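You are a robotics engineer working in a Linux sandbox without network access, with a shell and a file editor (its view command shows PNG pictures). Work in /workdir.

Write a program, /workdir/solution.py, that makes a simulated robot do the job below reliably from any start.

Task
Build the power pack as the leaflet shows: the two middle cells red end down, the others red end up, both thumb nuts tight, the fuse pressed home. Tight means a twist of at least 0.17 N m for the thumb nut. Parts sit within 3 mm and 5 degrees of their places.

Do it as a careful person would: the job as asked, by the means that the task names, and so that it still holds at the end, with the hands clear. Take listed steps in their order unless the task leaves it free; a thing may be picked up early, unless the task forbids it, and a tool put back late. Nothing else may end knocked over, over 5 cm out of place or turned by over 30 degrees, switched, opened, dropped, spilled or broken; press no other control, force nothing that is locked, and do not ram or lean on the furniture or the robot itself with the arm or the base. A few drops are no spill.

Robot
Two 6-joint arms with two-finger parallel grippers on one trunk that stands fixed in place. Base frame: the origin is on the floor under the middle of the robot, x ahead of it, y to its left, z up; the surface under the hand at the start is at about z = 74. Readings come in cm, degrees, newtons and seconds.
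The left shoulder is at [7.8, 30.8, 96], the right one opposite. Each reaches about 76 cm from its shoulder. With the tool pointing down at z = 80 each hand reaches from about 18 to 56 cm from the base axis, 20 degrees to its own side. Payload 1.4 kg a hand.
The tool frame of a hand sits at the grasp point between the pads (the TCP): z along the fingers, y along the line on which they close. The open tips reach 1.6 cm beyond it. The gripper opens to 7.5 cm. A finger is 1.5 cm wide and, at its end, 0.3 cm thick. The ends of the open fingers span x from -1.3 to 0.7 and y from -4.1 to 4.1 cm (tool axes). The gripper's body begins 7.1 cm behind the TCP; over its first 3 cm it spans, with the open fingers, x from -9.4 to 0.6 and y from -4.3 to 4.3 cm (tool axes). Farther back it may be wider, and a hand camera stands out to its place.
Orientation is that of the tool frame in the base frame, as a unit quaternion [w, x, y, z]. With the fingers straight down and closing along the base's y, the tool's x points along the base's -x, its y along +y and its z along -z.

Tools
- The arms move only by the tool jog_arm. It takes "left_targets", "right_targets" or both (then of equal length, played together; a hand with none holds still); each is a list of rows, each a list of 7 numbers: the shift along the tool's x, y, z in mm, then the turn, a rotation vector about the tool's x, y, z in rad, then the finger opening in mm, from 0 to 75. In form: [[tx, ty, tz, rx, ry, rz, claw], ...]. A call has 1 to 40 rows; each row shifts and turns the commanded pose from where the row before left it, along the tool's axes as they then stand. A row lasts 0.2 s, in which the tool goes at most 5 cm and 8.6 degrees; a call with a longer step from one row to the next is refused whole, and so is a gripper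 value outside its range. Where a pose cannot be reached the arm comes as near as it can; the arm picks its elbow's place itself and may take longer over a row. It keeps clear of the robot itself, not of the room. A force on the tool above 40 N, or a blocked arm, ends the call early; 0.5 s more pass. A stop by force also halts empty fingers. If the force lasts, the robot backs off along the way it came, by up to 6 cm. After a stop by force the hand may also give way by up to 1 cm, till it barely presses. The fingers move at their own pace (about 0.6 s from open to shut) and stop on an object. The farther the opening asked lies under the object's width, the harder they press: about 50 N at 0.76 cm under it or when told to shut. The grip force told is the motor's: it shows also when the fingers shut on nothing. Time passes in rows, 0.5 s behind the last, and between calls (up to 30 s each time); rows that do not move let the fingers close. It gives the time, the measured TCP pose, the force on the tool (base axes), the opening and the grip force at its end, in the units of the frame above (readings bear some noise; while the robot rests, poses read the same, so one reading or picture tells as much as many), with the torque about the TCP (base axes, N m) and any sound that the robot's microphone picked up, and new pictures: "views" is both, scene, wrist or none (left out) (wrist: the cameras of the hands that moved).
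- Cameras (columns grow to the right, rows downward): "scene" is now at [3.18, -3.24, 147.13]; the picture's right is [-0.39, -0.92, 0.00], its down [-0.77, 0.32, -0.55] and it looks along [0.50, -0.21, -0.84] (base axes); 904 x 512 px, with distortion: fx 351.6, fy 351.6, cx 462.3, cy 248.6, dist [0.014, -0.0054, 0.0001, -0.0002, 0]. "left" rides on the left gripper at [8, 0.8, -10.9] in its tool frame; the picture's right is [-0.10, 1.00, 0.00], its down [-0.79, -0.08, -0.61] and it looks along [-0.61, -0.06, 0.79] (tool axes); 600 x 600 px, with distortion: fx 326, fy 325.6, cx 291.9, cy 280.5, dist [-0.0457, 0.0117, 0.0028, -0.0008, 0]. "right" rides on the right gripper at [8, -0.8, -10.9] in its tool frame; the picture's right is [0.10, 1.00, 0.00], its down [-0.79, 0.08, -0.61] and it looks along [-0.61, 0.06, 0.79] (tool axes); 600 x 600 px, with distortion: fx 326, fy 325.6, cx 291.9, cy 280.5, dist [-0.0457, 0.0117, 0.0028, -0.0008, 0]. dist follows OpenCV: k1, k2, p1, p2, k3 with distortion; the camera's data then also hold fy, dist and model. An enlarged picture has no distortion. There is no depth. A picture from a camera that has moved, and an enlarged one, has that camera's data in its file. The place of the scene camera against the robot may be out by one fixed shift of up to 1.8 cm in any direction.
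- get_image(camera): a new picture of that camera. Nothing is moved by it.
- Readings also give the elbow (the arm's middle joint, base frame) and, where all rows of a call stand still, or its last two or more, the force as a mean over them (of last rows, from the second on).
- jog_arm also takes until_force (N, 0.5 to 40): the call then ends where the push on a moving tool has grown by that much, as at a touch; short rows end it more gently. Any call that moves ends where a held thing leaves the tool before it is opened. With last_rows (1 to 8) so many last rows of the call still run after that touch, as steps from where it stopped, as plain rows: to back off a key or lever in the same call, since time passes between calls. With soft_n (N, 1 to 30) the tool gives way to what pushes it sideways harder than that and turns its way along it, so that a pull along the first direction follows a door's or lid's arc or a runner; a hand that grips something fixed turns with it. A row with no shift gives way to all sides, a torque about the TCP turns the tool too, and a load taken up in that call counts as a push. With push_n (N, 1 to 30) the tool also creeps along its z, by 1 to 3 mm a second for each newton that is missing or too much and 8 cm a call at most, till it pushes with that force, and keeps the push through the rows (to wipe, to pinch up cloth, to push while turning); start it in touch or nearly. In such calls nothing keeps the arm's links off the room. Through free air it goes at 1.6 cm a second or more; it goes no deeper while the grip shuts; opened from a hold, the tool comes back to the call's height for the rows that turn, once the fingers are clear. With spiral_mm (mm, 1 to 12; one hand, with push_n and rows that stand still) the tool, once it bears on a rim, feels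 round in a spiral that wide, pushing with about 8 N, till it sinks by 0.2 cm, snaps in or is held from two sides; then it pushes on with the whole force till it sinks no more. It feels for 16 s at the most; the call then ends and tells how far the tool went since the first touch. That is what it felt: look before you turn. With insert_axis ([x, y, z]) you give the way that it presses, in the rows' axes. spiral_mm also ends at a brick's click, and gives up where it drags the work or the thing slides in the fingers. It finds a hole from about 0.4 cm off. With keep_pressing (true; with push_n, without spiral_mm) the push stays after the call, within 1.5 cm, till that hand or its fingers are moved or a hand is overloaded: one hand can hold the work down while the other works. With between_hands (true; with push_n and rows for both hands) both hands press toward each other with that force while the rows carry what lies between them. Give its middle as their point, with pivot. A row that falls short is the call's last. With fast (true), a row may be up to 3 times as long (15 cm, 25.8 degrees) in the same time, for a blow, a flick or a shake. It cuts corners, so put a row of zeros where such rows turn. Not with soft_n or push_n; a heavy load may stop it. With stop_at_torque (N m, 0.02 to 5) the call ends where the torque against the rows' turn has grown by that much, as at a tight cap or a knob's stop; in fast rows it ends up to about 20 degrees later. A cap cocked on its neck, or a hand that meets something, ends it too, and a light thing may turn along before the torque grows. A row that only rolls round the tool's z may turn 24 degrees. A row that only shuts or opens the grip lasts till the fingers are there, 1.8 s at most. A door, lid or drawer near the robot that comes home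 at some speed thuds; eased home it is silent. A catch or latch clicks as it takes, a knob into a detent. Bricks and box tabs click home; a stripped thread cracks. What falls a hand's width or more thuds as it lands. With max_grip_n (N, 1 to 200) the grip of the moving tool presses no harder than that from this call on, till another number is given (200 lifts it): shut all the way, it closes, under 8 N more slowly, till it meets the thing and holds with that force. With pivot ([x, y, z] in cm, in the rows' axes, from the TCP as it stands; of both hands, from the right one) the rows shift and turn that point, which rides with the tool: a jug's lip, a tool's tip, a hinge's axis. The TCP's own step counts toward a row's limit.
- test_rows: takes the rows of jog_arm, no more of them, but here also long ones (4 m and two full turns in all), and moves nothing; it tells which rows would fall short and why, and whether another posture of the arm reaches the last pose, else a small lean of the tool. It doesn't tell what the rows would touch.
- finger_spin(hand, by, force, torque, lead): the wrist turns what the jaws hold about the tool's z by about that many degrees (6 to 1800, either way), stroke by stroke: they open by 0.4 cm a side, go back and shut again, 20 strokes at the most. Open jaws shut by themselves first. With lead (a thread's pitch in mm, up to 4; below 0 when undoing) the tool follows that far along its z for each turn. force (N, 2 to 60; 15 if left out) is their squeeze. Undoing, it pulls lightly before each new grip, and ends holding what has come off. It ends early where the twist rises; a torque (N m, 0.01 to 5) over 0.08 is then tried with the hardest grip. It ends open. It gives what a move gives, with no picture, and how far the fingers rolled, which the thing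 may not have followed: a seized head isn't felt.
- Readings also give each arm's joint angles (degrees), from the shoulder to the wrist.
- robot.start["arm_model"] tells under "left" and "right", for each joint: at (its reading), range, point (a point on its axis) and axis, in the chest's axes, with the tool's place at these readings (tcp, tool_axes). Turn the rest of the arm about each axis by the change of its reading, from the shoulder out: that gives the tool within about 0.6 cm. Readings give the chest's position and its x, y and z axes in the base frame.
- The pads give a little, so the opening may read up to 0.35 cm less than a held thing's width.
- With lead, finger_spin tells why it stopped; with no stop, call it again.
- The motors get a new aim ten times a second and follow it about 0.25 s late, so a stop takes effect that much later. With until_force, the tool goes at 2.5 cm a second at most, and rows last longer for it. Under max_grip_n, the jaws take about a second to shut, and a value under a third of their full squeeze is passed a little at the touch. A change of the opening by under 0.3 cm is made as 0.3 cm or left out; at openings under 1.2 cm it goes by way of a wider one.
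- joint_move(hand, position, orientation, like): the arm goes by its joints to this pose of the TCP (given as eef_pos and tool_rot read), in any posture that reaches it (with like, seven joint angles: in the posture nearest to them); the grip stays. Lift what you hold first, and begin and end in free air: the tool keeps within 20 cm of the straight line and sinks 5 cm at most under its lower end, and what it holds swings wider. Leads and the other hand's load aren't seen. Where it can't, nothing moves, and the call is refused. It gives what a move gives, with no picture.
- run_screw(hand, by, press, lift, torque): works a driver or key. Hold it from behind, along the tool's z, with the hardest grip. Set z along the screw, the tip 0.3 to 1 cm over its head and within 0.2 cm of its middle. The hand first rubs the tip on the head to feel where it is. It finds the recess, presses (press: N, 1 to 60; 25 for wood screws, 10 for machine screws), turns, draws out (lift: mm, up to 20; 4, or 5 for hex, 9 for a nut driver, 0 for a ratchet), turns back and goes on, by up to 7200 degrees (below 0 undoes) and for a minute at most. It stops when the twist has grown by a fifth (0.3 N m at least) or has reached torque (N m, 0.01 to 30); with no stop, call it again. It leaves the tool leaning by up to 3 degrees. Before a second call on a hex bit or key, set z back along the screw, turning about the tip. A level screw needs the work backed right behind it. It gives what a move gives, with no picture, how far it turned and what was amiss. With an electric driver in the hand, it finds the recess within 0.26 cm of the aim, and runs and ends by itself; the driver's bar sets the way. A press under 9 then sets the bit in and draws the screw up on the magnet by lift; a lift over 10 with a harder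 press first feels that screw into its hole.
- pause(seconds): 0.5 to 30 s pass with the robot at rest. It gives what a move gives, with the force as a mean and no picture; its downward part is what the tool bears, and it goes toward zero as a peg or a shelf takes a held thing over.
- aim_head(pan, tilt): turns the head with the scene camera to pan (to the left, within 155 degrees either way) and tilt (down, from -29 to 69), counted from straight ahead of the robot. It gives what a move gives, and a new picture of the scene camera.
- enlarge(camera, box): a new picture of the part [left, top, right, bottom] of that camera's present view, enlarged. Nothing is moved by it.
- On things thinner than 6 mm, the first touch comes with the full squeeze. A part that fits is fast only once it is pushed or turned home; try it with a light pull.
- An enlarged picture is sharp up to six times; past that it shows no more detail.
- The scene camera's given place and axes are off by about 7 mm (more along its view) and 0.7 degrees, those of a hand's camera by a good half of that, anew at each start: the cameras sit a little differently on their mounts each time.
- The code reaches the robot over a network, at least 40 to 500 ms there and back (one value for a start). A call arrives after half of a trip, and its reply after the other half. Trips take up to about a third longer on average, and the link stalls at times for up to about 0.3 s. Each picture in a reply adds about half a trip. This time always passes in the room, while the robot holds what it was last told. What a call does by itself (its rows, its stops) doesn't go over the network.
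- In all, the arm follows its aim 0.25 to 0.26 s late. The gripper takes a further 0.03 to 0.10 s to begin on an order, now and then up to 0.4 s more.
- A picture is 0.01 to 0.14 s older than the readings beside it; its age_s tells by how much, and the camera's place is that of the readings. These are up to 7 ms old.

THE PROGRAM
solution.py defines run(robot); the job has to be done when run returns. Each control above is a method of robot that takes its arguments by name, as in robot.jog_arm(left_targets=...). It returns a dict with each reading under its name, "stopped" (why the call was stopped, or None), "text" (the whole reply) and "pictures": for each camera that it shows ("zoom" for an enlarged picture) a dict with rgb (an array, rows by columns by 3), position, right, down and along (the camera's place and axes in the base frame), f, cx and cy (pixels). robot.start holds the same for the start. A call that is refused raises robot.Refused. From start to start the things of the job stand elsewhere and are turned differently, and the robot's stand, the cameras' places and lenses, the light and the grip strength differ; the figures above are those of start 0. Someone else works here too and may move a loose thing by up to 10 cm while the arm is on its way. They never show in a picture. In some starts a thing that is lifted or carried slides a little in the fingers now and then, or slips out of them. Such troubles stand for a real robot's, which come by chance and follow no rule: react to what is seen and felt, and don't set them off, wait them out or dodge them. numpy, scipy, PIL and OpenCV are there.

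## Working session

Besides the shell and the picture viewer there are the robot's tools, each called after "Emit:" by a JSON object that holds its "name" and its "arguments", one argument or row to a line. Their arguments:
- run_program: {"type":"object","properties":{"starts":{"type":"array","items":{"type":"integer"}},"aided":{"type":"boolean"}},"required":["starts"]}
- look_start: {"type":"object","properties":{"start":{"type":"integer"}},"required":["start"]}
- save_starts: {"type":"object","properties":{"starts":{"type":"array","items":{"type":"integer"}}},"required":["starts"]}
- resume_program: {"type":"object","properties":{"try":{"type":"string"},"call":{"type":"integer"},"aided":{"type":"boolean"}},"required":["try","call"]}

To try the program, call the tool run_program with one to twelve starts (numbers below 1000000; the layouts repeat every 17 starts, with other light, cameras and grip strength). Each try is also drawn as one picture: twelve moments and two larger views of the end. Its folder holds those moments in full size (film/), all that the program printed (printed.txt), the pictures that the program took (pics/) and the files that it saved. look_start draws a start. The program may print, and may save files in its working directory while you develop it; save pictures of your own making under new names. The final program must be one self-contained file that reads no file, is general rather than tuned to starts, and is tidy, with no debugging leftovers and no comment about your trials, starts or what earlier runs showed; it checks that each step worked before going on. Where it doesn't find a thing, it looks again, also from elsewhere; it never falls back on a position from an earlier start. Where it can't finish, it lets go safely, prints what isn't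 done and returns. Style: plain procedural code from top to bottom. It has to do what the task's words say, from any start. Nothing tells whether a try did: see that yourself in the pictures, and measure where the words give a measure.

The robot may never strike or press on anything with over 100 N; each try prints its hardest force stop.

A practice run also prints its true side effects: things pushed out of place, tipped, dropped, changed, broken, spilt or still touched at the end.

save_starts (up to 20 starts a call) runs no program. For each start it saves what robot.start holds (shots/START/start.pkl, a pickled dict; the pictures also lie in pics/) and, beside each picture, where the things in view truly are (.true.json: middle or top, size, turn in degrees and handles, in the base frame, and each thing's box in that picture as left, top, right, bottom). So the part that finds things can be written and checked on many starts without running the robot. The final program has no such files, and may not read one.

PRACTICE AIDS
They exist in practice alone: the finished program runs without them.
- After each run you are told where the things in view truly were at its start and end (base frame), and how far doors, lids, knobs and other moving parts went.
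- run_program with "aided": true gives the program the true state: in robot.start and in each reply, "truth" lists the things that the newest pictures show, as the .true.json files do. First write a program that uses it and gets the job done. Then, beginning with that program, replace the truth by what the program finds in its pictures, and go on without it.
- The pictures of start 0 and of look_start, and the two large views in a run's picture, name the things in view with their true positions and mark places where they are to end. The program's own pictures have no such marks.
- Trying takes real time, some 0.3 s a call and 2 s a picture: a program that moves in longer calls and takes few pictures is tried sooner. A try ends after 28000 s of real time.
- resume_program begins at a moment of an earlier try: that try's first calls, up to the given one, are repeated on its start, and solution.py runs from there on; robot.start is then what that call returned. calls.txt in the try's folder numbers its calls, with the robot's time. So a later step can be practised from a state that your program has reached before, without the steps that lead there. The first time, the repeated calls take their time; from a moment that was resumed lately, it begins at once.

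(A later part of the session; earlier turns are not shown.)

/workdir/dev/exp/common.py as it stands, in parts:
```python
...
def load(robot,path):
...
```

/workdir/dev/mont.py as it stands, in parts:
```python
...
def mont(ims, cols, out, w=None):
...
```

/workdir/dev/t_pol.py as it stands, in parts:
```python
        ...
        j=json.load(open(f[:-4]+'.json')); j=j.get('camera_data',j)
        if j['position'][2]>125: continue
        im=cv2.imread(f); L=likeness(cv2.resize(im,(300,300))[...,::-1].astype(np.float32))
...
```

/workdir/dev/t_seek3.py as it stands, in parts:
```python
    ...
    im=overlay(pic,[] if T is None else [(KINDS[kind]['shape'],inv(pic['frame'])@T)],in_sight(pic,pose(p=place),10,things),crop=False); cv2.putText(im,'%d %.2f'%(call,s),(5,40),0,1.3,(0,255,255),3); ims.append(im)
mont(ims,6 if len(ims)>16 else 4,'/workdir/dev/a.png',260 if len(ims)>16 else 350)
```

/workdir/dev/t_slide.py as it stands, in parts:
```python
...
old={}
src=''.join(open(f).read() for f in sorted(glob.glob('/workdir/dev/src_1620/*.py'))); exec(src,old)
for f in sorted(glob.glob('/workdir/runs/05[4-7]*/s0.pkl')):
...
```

```bash
cd /workdir; ls runs | tail -8; ls runs/065_start6009; ls runs/065_start6009/pics | tail -30; ls dev | head -80; history | tail -3; ls -t dev/*.py | head -8
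```

```text
064_start5019
064_start5020
064_start5021
065_start6008
065_start6009
065_start6010
065_start6011
065_start6012
calls.txt
film
film.png
pics
printed.txt
solution.py
554_zoom.json
554_zoom.png
566_zoom.json
566_zoom.png
579_zoom.json
579_zoom.png
593_zoom.json
593_zoom.png
597_zoom.json
597_zoom.png
602_zoom.json
602_zoom.png
605_zoom.json
605_zoom.png
607_zoom.json
607_zoom.png
615_zoom.json
615_zoom.png
618_zoom.json
618_zoom.png
620_zoom.json
620_zoom.png
622_zoom.json
622_zoom.png
624_zoom.json
624_zoom.png
626_zoom.json
626_zoom.png
636_zoom.json
636_zoom.png
a.png
an1.pkl
an1.py
an10.py
an10b.py
an11.py
an12.pkl
an12.py
an13.py
an14.py
an15.py
an16.py
an17.py
an18.py
an19.py
an2.pkl
an2.py
an20.py
an21.py
an22.py
an23.py
an24.py
an25.py
an26.py
an27.py
an28.pkl
an28.py
an29.py
an3.py
an30.pkl
an30.py
an31.py
an32.py
an33.py
an34.py
an35.py
an36.py
an37.py
an38.py
an39.py
an4.py
an5.py
an6.py
an7.py
an8.py
an9.py
b.png
benches.pkl
build.sh
c.png
dims.py
dr.sh
dry.py
dry_a.txt
dry_b.txt
dry_drop.py
e1.py
e2.py
e3.py
ed.py
exp
layouts.py
lg.sh
lib.py
meas.py
mk_benches.py
mont.py
rs.sh
show.py
slides.py
src
src_0900
src_1045
src_1215
src_1445
src_1620
src_1730
src_1935
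st.sh
dev/t_pol.py
dev/t_blk.py
dev/t_pack.py
dev/t_lie.py
dev/t_bias.py
dev/t_bring.py
dev/t_slide.py
dev/t_holes.py
```

View /workdir/runs/065_start6012/film.png

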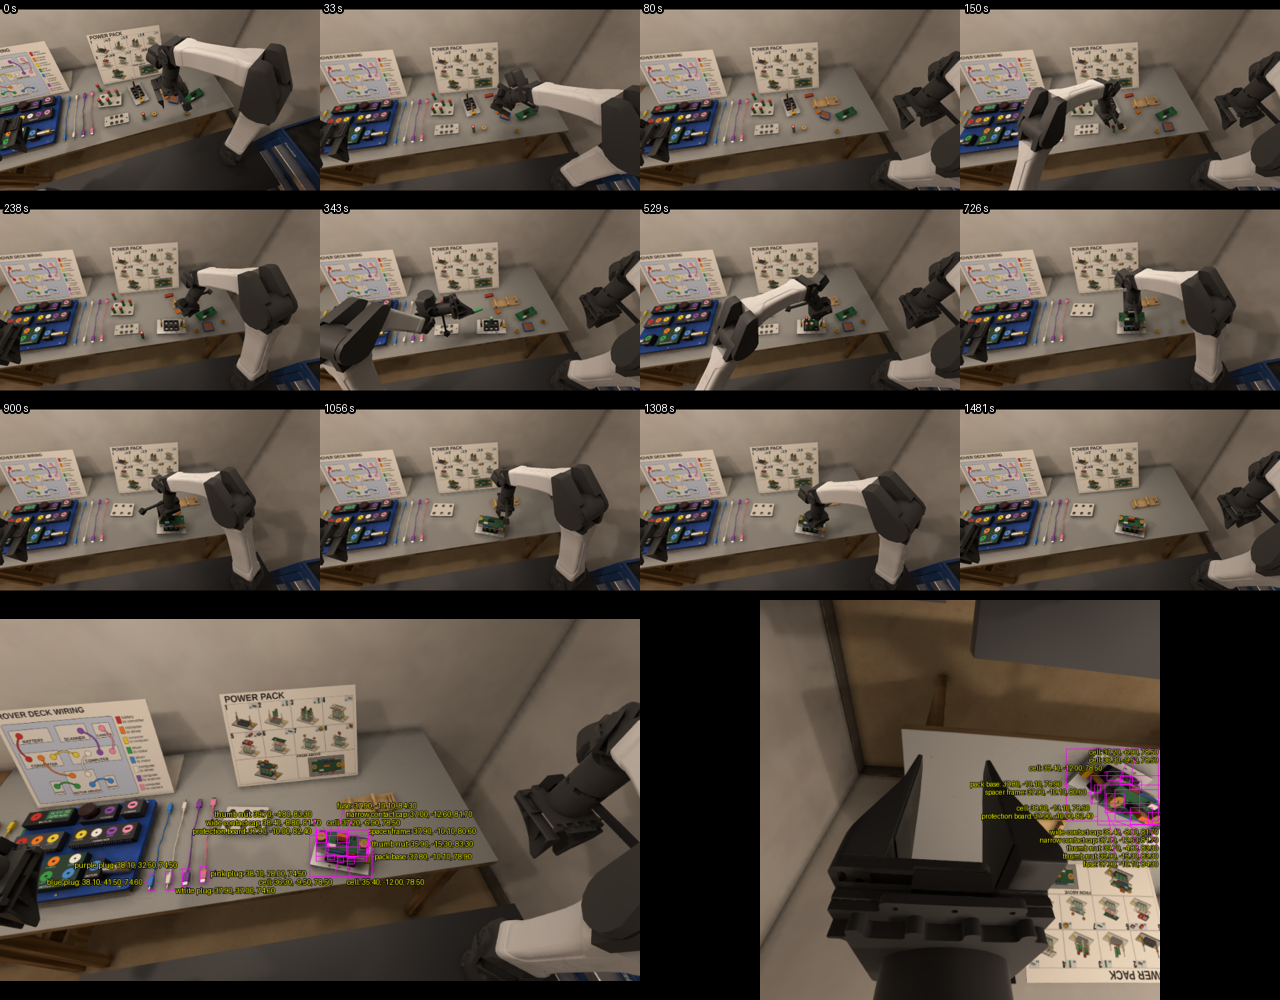

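```bash
cd /workdir; cat dev/mont.py; head -5 runs/065_start6009/calls.txt | cut -c1-250; echo; grep -n "finger_spin" runs/065_start6009/calls.txt | cut -c1-200; ls runs/065_start6009/pics | grep png | tr '\n' ' '; echo; ls -t dev/*.png /tmp/*.png /tmp/*.py 2>/dev/null | head
```

```text
import cv2, numpy as np, sys
def mont(ims, cols, out, w=None):
    ims=[cv2.imread(i) if isinstance(i,str) else i for i in ims]
    if w: ims=[cv2.resize(i,(w,int(i.shape[0]*w/i.shape[1])),interpolation=cv2.INTER_AREA) for i in ims]
    H=max(i.shape[0] for i in ims); W=max(i.shape[1] for i in ims)
    rows=(len(ims)+cols-1)//cols
    M=np.zeros((rows*H,cols*W,3),np.uint8)
    for k,i in enumerate(ims):
        if i.ndim==2: i=cv2.cvtColor(i,cv2.COLOR_GRAY2BGR)
        M[k//cols*H:k//cols*H+i.shape[0],k%cols*W:k%cols*W+i.shape[1]]=i
    cv2.imwrite(out,M)
if __name__=='__main__':
    mont(sys.argv[4:],int(sys.argv[2]),sys.argv[1],int(sys.argv[3]) or None)
1 3.2 s jog_arm
2 5.3 s jog_arm
3 6.6 s aim_head
4 6.7 s enlarge
5 6.8 s enlarge

000_left.png 000_right.png 000_scene.png 004_scene.png 005_zoom.png 006_zoom.png 007_zoom.png 008_zoom.png 011_zoom.png 013_zoom.png 016_zoom.png 018_zoom.png 021_zoom.png 026_zoom.png 028_zoom.png 031_zoom.png 033_zoom.png 036_zoom.png 042_zoom.png 048_zoom.png 051_zoom.png 059_zoom.png 063_zoom.png 067_zoom.png 074_zoom.png 084_zoom.png 087_zoom.png 092_zoom.png 097_zoom.png 099_zoom.png 110_zoom.png 113_zoom.png 119_zoom.png 122_zoom.png 128_zoom.png 132_zoom.png 134_zoom.png 146_zoom.png 149_zoom.png 154_zoom.png 158_zoom.png 163_zoom.png 167_zoom.png 170_zoom.png 175_zoom.png 179_zoom.png 184_zoom.png 187_zoom.png 191_zoom.png 196_zoom.png 199_zoom.png 207_zoom.png 210_zoom.png 213_zoom.png 219_zoom.png 222_zoom.png 229_zoom.png 233_zoom.png 236_zoom.png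 241_zoom.png 245_zoom.png 253_zoom.png 255_zoom.png 258_zoom.png 261_zoom.png 268_zoom.png 271_zoom.png 277_zoom.png 280_zoom.png 283_zoom.png 285_zoom.png 291_zoom.png 293_zoom.png 298_zoom.png 300_zoom.png 303_zoom.png 305_zoom.png 308_zoom.png 313_zoom.png 316_zoom.png 323_zoom.png 326_zoom.png 329_zoom.png 331_zoom.png 333_zoom.png 339_zoom.png 342_zoom.png 347_zoom.png 349_zoom.png 352_zoom.png 354_zoom.png 356_zoom.png 358_zoom.png 362_zoom.png 365_zoom.png 369_zoom.png 371_zoom.png 373_zoom.png 377_zoom.png 379_zoom.png 381_zoom.png 387_zoom.png 390_zoom.png 396_zoom.png 402_zoom.png 407_zoom.png 413_zoom.png 418_zoom.png 423_zoom.png 433_zoom.png 446_zoom.png 458_zoom.png 474_zoom.png 480_zoom.png 484_zoom.png 488_zoom.png 491_zoom.png 493_zoom.png 495_zoom.png 497_zoom.png 499_zoom.png 504_zoom.png 506_zoom.png 513_zoom.png 519_zoom.png 524_zoom.png 531_zoom.png 536_zoom.png 541_zoom.png 554_zoom.png 566_zoom.png 579_zoom.png 593_zoom.png 597_zoom.png 602_zoom.png 605_zoom.png 607_zoom.png 615_zoom.png 618_zoom.png 620_zoom.png 622_zoom.png 624_zoom.png 626_zoom.png 636_zoom.png 
dev/a.png
/tmp/t.py
/tmp/e.py
dev/b.png
dev/c.png
```

```bash
cd /workdir; grep -n "def tighten" -A62 solution.py; grep -n "def run" -A70 solution.py
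```

```text
2204:def tighten(bench, step):
2205-    """Screws a step's nut down till it is tight, and looks whether it is down."""
2206-    if not part_of(bench, step):
2207-        seat_part(bench, step)
2208-    nut = part_of(bench, step)
2209-    nut["twists"] = nut.get("twists", [])[-3:]
2210-    if max(np.ptp(stroke_ends(bench, hand, nut)) for hand in SIDE) < 100:
2211-        ready_base(bench)
2212-    strokes = {hand: np.mean([np.ptp(stroke_ends(bench, hand, nut, margin)) for margin in (6, 9)]) for hand in SIDE}
2213-    arm = max(bench["arms"], key=lambda a: strokes[a["hand"]] - np.linalg.norm(tool(a) - nut["pose"]))
2214-    ends, arm["claw"] = stroke_ends(bench, arm["hand"], nut), 3.9
2215-    need(np.ptp(ends) > 40, "no hand has room to turn the nut")
2216-    travel(bench, arm, on_nut(nut, ends[0], 2.5))
2217-    see_nut(bench, arm, nut)
2218-    for _ in range(int(3600 / np.ptp(ends)) + 4):
2219-        if is_tight(nut["twists"]) or len(nut["twists"]) > 12:
2220-            break
2221-        ends = stroke_ends(bench, arm["hand"], nut)
2222-        for _ in range(2):
2223-            miss = difference(tool(arm), on_nut(nut, ends[0]))
2224-            if np.linalg.norm(miss[:3]) > 0.27 or abs(miss[5]) > 0.1:
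2225-                swing(arm, nut, (turn_of(arm, nut, ends), ends[0]), (max(miss[2], 0.6), 0.5, 0))
2226-        set_fingers(arm, 0)
2227-        need(arm["width"] > 1.9, "the fingers did not shut on the nut")
2228-        try:
2229-            screw_on(arm, nut, ends)
2230-        finally:
2231-            drive(arm, [arm["q"]], 1, free=False)
2232-            arm["claw"] = 3.9
2233-        turn = turn_of(arm, nut, ends)
2234-        swing(arm, nut, (turn, ends[0]), (0.2, 0.5, 0.5, 0.5, 0.5, 0))
2235-        see_nut(bench, arm, nut, turn - ends[0] + 8)
2236-    lift(arm, 2.5)
2237-    need(is_tight(nut["twists"]), "the nut does not get tight")
2238-    need(nut["seat"][2, 3] < NUT_HOME + 0.33, "the nut has jammed before it is down")
2239-
2240-
2241-# ----------------------------------------------------------------------------- drawing the base near
2242-
2243-TOLLS = dict.fromkeys(GRIPS, 1) | {"board": 2.5, "frame": 1.5}
2244-
2245-
2246-def awkwardness(T):
2247-    """How hard it is for the hands to work on a base at T; nil where all of it lies well within reach."""
2248-    x, y, _ = move_points(T, [(*at, 0) for at in POSTS + SOCKETS]).T
2249-    return max(np.hypot(x - 6, 30 - abs(y)).max() - 42, 0) ** 2 / 4 + max(29 - x.min(), 0) ** 2 / 3
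2250-
2251-
2252-def slide_path(A, B):
2253-    d = difference(A, B)
2254-    n = int(max(np.linalg.norm(d[:3]) / 1.5, np.degrees(abs(d[5])) / 8)) + 1
2255-    return [nudge(A, d * k / n) for k in range(n + 1)]
2256-
2257-
2258-def rim_of(mask):
2259-    return np.argwhere(cv2.morphologyEx(mask, cv2.MORPH_GRADIENT, np.ones((2, 2))))[::3, ::-1] / MAP_SCALE + MAP_CORNER
2260-
2261-
2262-def plan_slide(bench):
2263-    """The base's poses on the way to the best place for the work, and the parts that lie in that way.
2264-
2265-    A way costs a toll for each thing in it, for ground that was not seen to be bare, and for the table's edge."""
2266-    start, things = bench["base"]["pose"], standing(bench, pack(bench))
2546:def run(robot):
2547-    arms, bench = [make_arm(robot, hand) for hand in ("right", "left")], None
2548-    work = [("set up the base", set_up, ())]
2549-    for step in STEPS:
2550-        work.append(("fit the " + step["name"], seat_part, (step,)))
2551-        work += [("tighten the " + step["name"], tighten, (step,))] * (step["kind"] == "nut")
2552-    for gaze in GAZES:
2553-        try:
2554-            bench = bench or open_bench(robot, arms, gaze)
2555-        except Exception as trouble:
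2556-            print("Trouble:", trouble)
2557-    while bench and work and persist(bench, work[0][1], *work[0][2]):
2558-        work.pop(0)
2559-    if bench:
2560-        let_go(bench)
2561-    print("Not done: " + ", ".join(name for name, _, _ in work) if work else "The pack is built.")
```

```bash
cd /workdir/dev; cat > /tmp/six.py <<'E'
import cv2, numpy as np, json, glob, sys
sys.path.insert(0,'/workdir/dev')
from mont import mont
ends={6008:(39.1,-7.3),6009:(36.6,-2.0),6010:(36.5,-3.5),6011:(41.1,-14.5),6012:(37.8,-10.1)}
out=[]
for s,xy in ends.items():
    cand=[]
    for f in sorted(glob.glob(f'/workdir/runs/065_start{s}/pics/*_zoom.png')):
        j=json.load(open(f[:-4]+'.json'))
        j=j.get('camera',j) if isinstance(j.get('camera'),dict) else j
        p=np.array(j['position'])
        if p[2]>125: continue
        d=np.array([*xy,81.2])-p
        z=d@np.array(j['along'])
        if z<5 or z>26: continue
        u=j['cx']+j['f']*(d@np.array(j['right']))/z; v=j['cy']+j['f']*(d@np.array(j['down']))/z
        im=cv2.imread(f); H,W=im.shape[:2]; r=int(j['f']*7.5/z)
        if not(0.1*W<u<0.9*W and 0.1*H<v<0.9*H): continue
        c=cv2.getRectSubPix(im,(2*r,2*r),(u,v)); c=cv2.resize(c,(400,400))
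        h=cv2.cvtColor(c,cv2.COLOR_BGR2HSV)
        m=(((h[...,0]<6)|(h[...,0]>172))&(h[...,1]>140)&(h[...,2]>50)).astype(np.uint8)
        n,_,st,_=cv2.connectedComponentsWithStats(m)
        a=np.sort(st[1:,4])[::-1]
        if len(a)>=4: cand.append((int(a[3]),f,c))
    cand.sort(key=lambda t:-t[0])
    for a,f,c in cand[:2]:
        cv2.putText(c,f'{s} {f[-12:-9]}',(5,22),0,0.7,(0,255,255),2); out.append(c)
mont(out,4,'/workdir/dev/a.png')
E
python3 /tmp/six.py
```

```text
(no output)
```

View /workdir/dev/a.png

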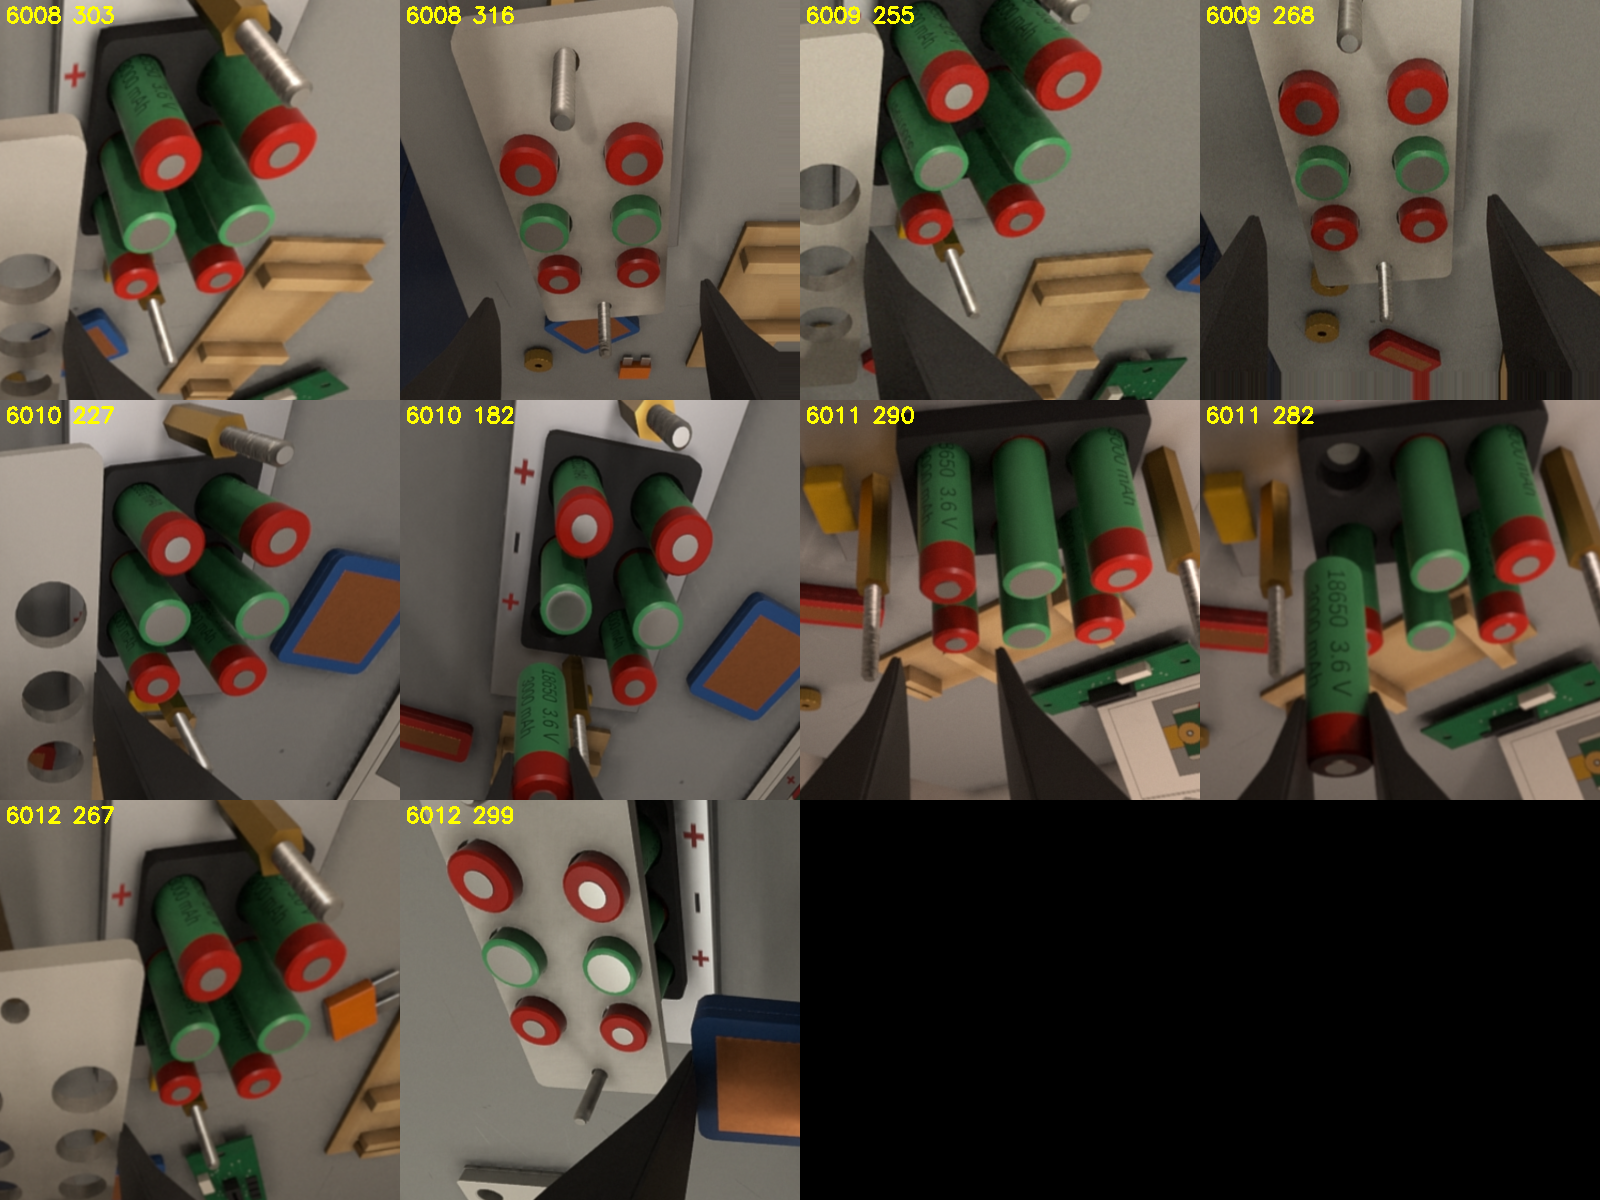

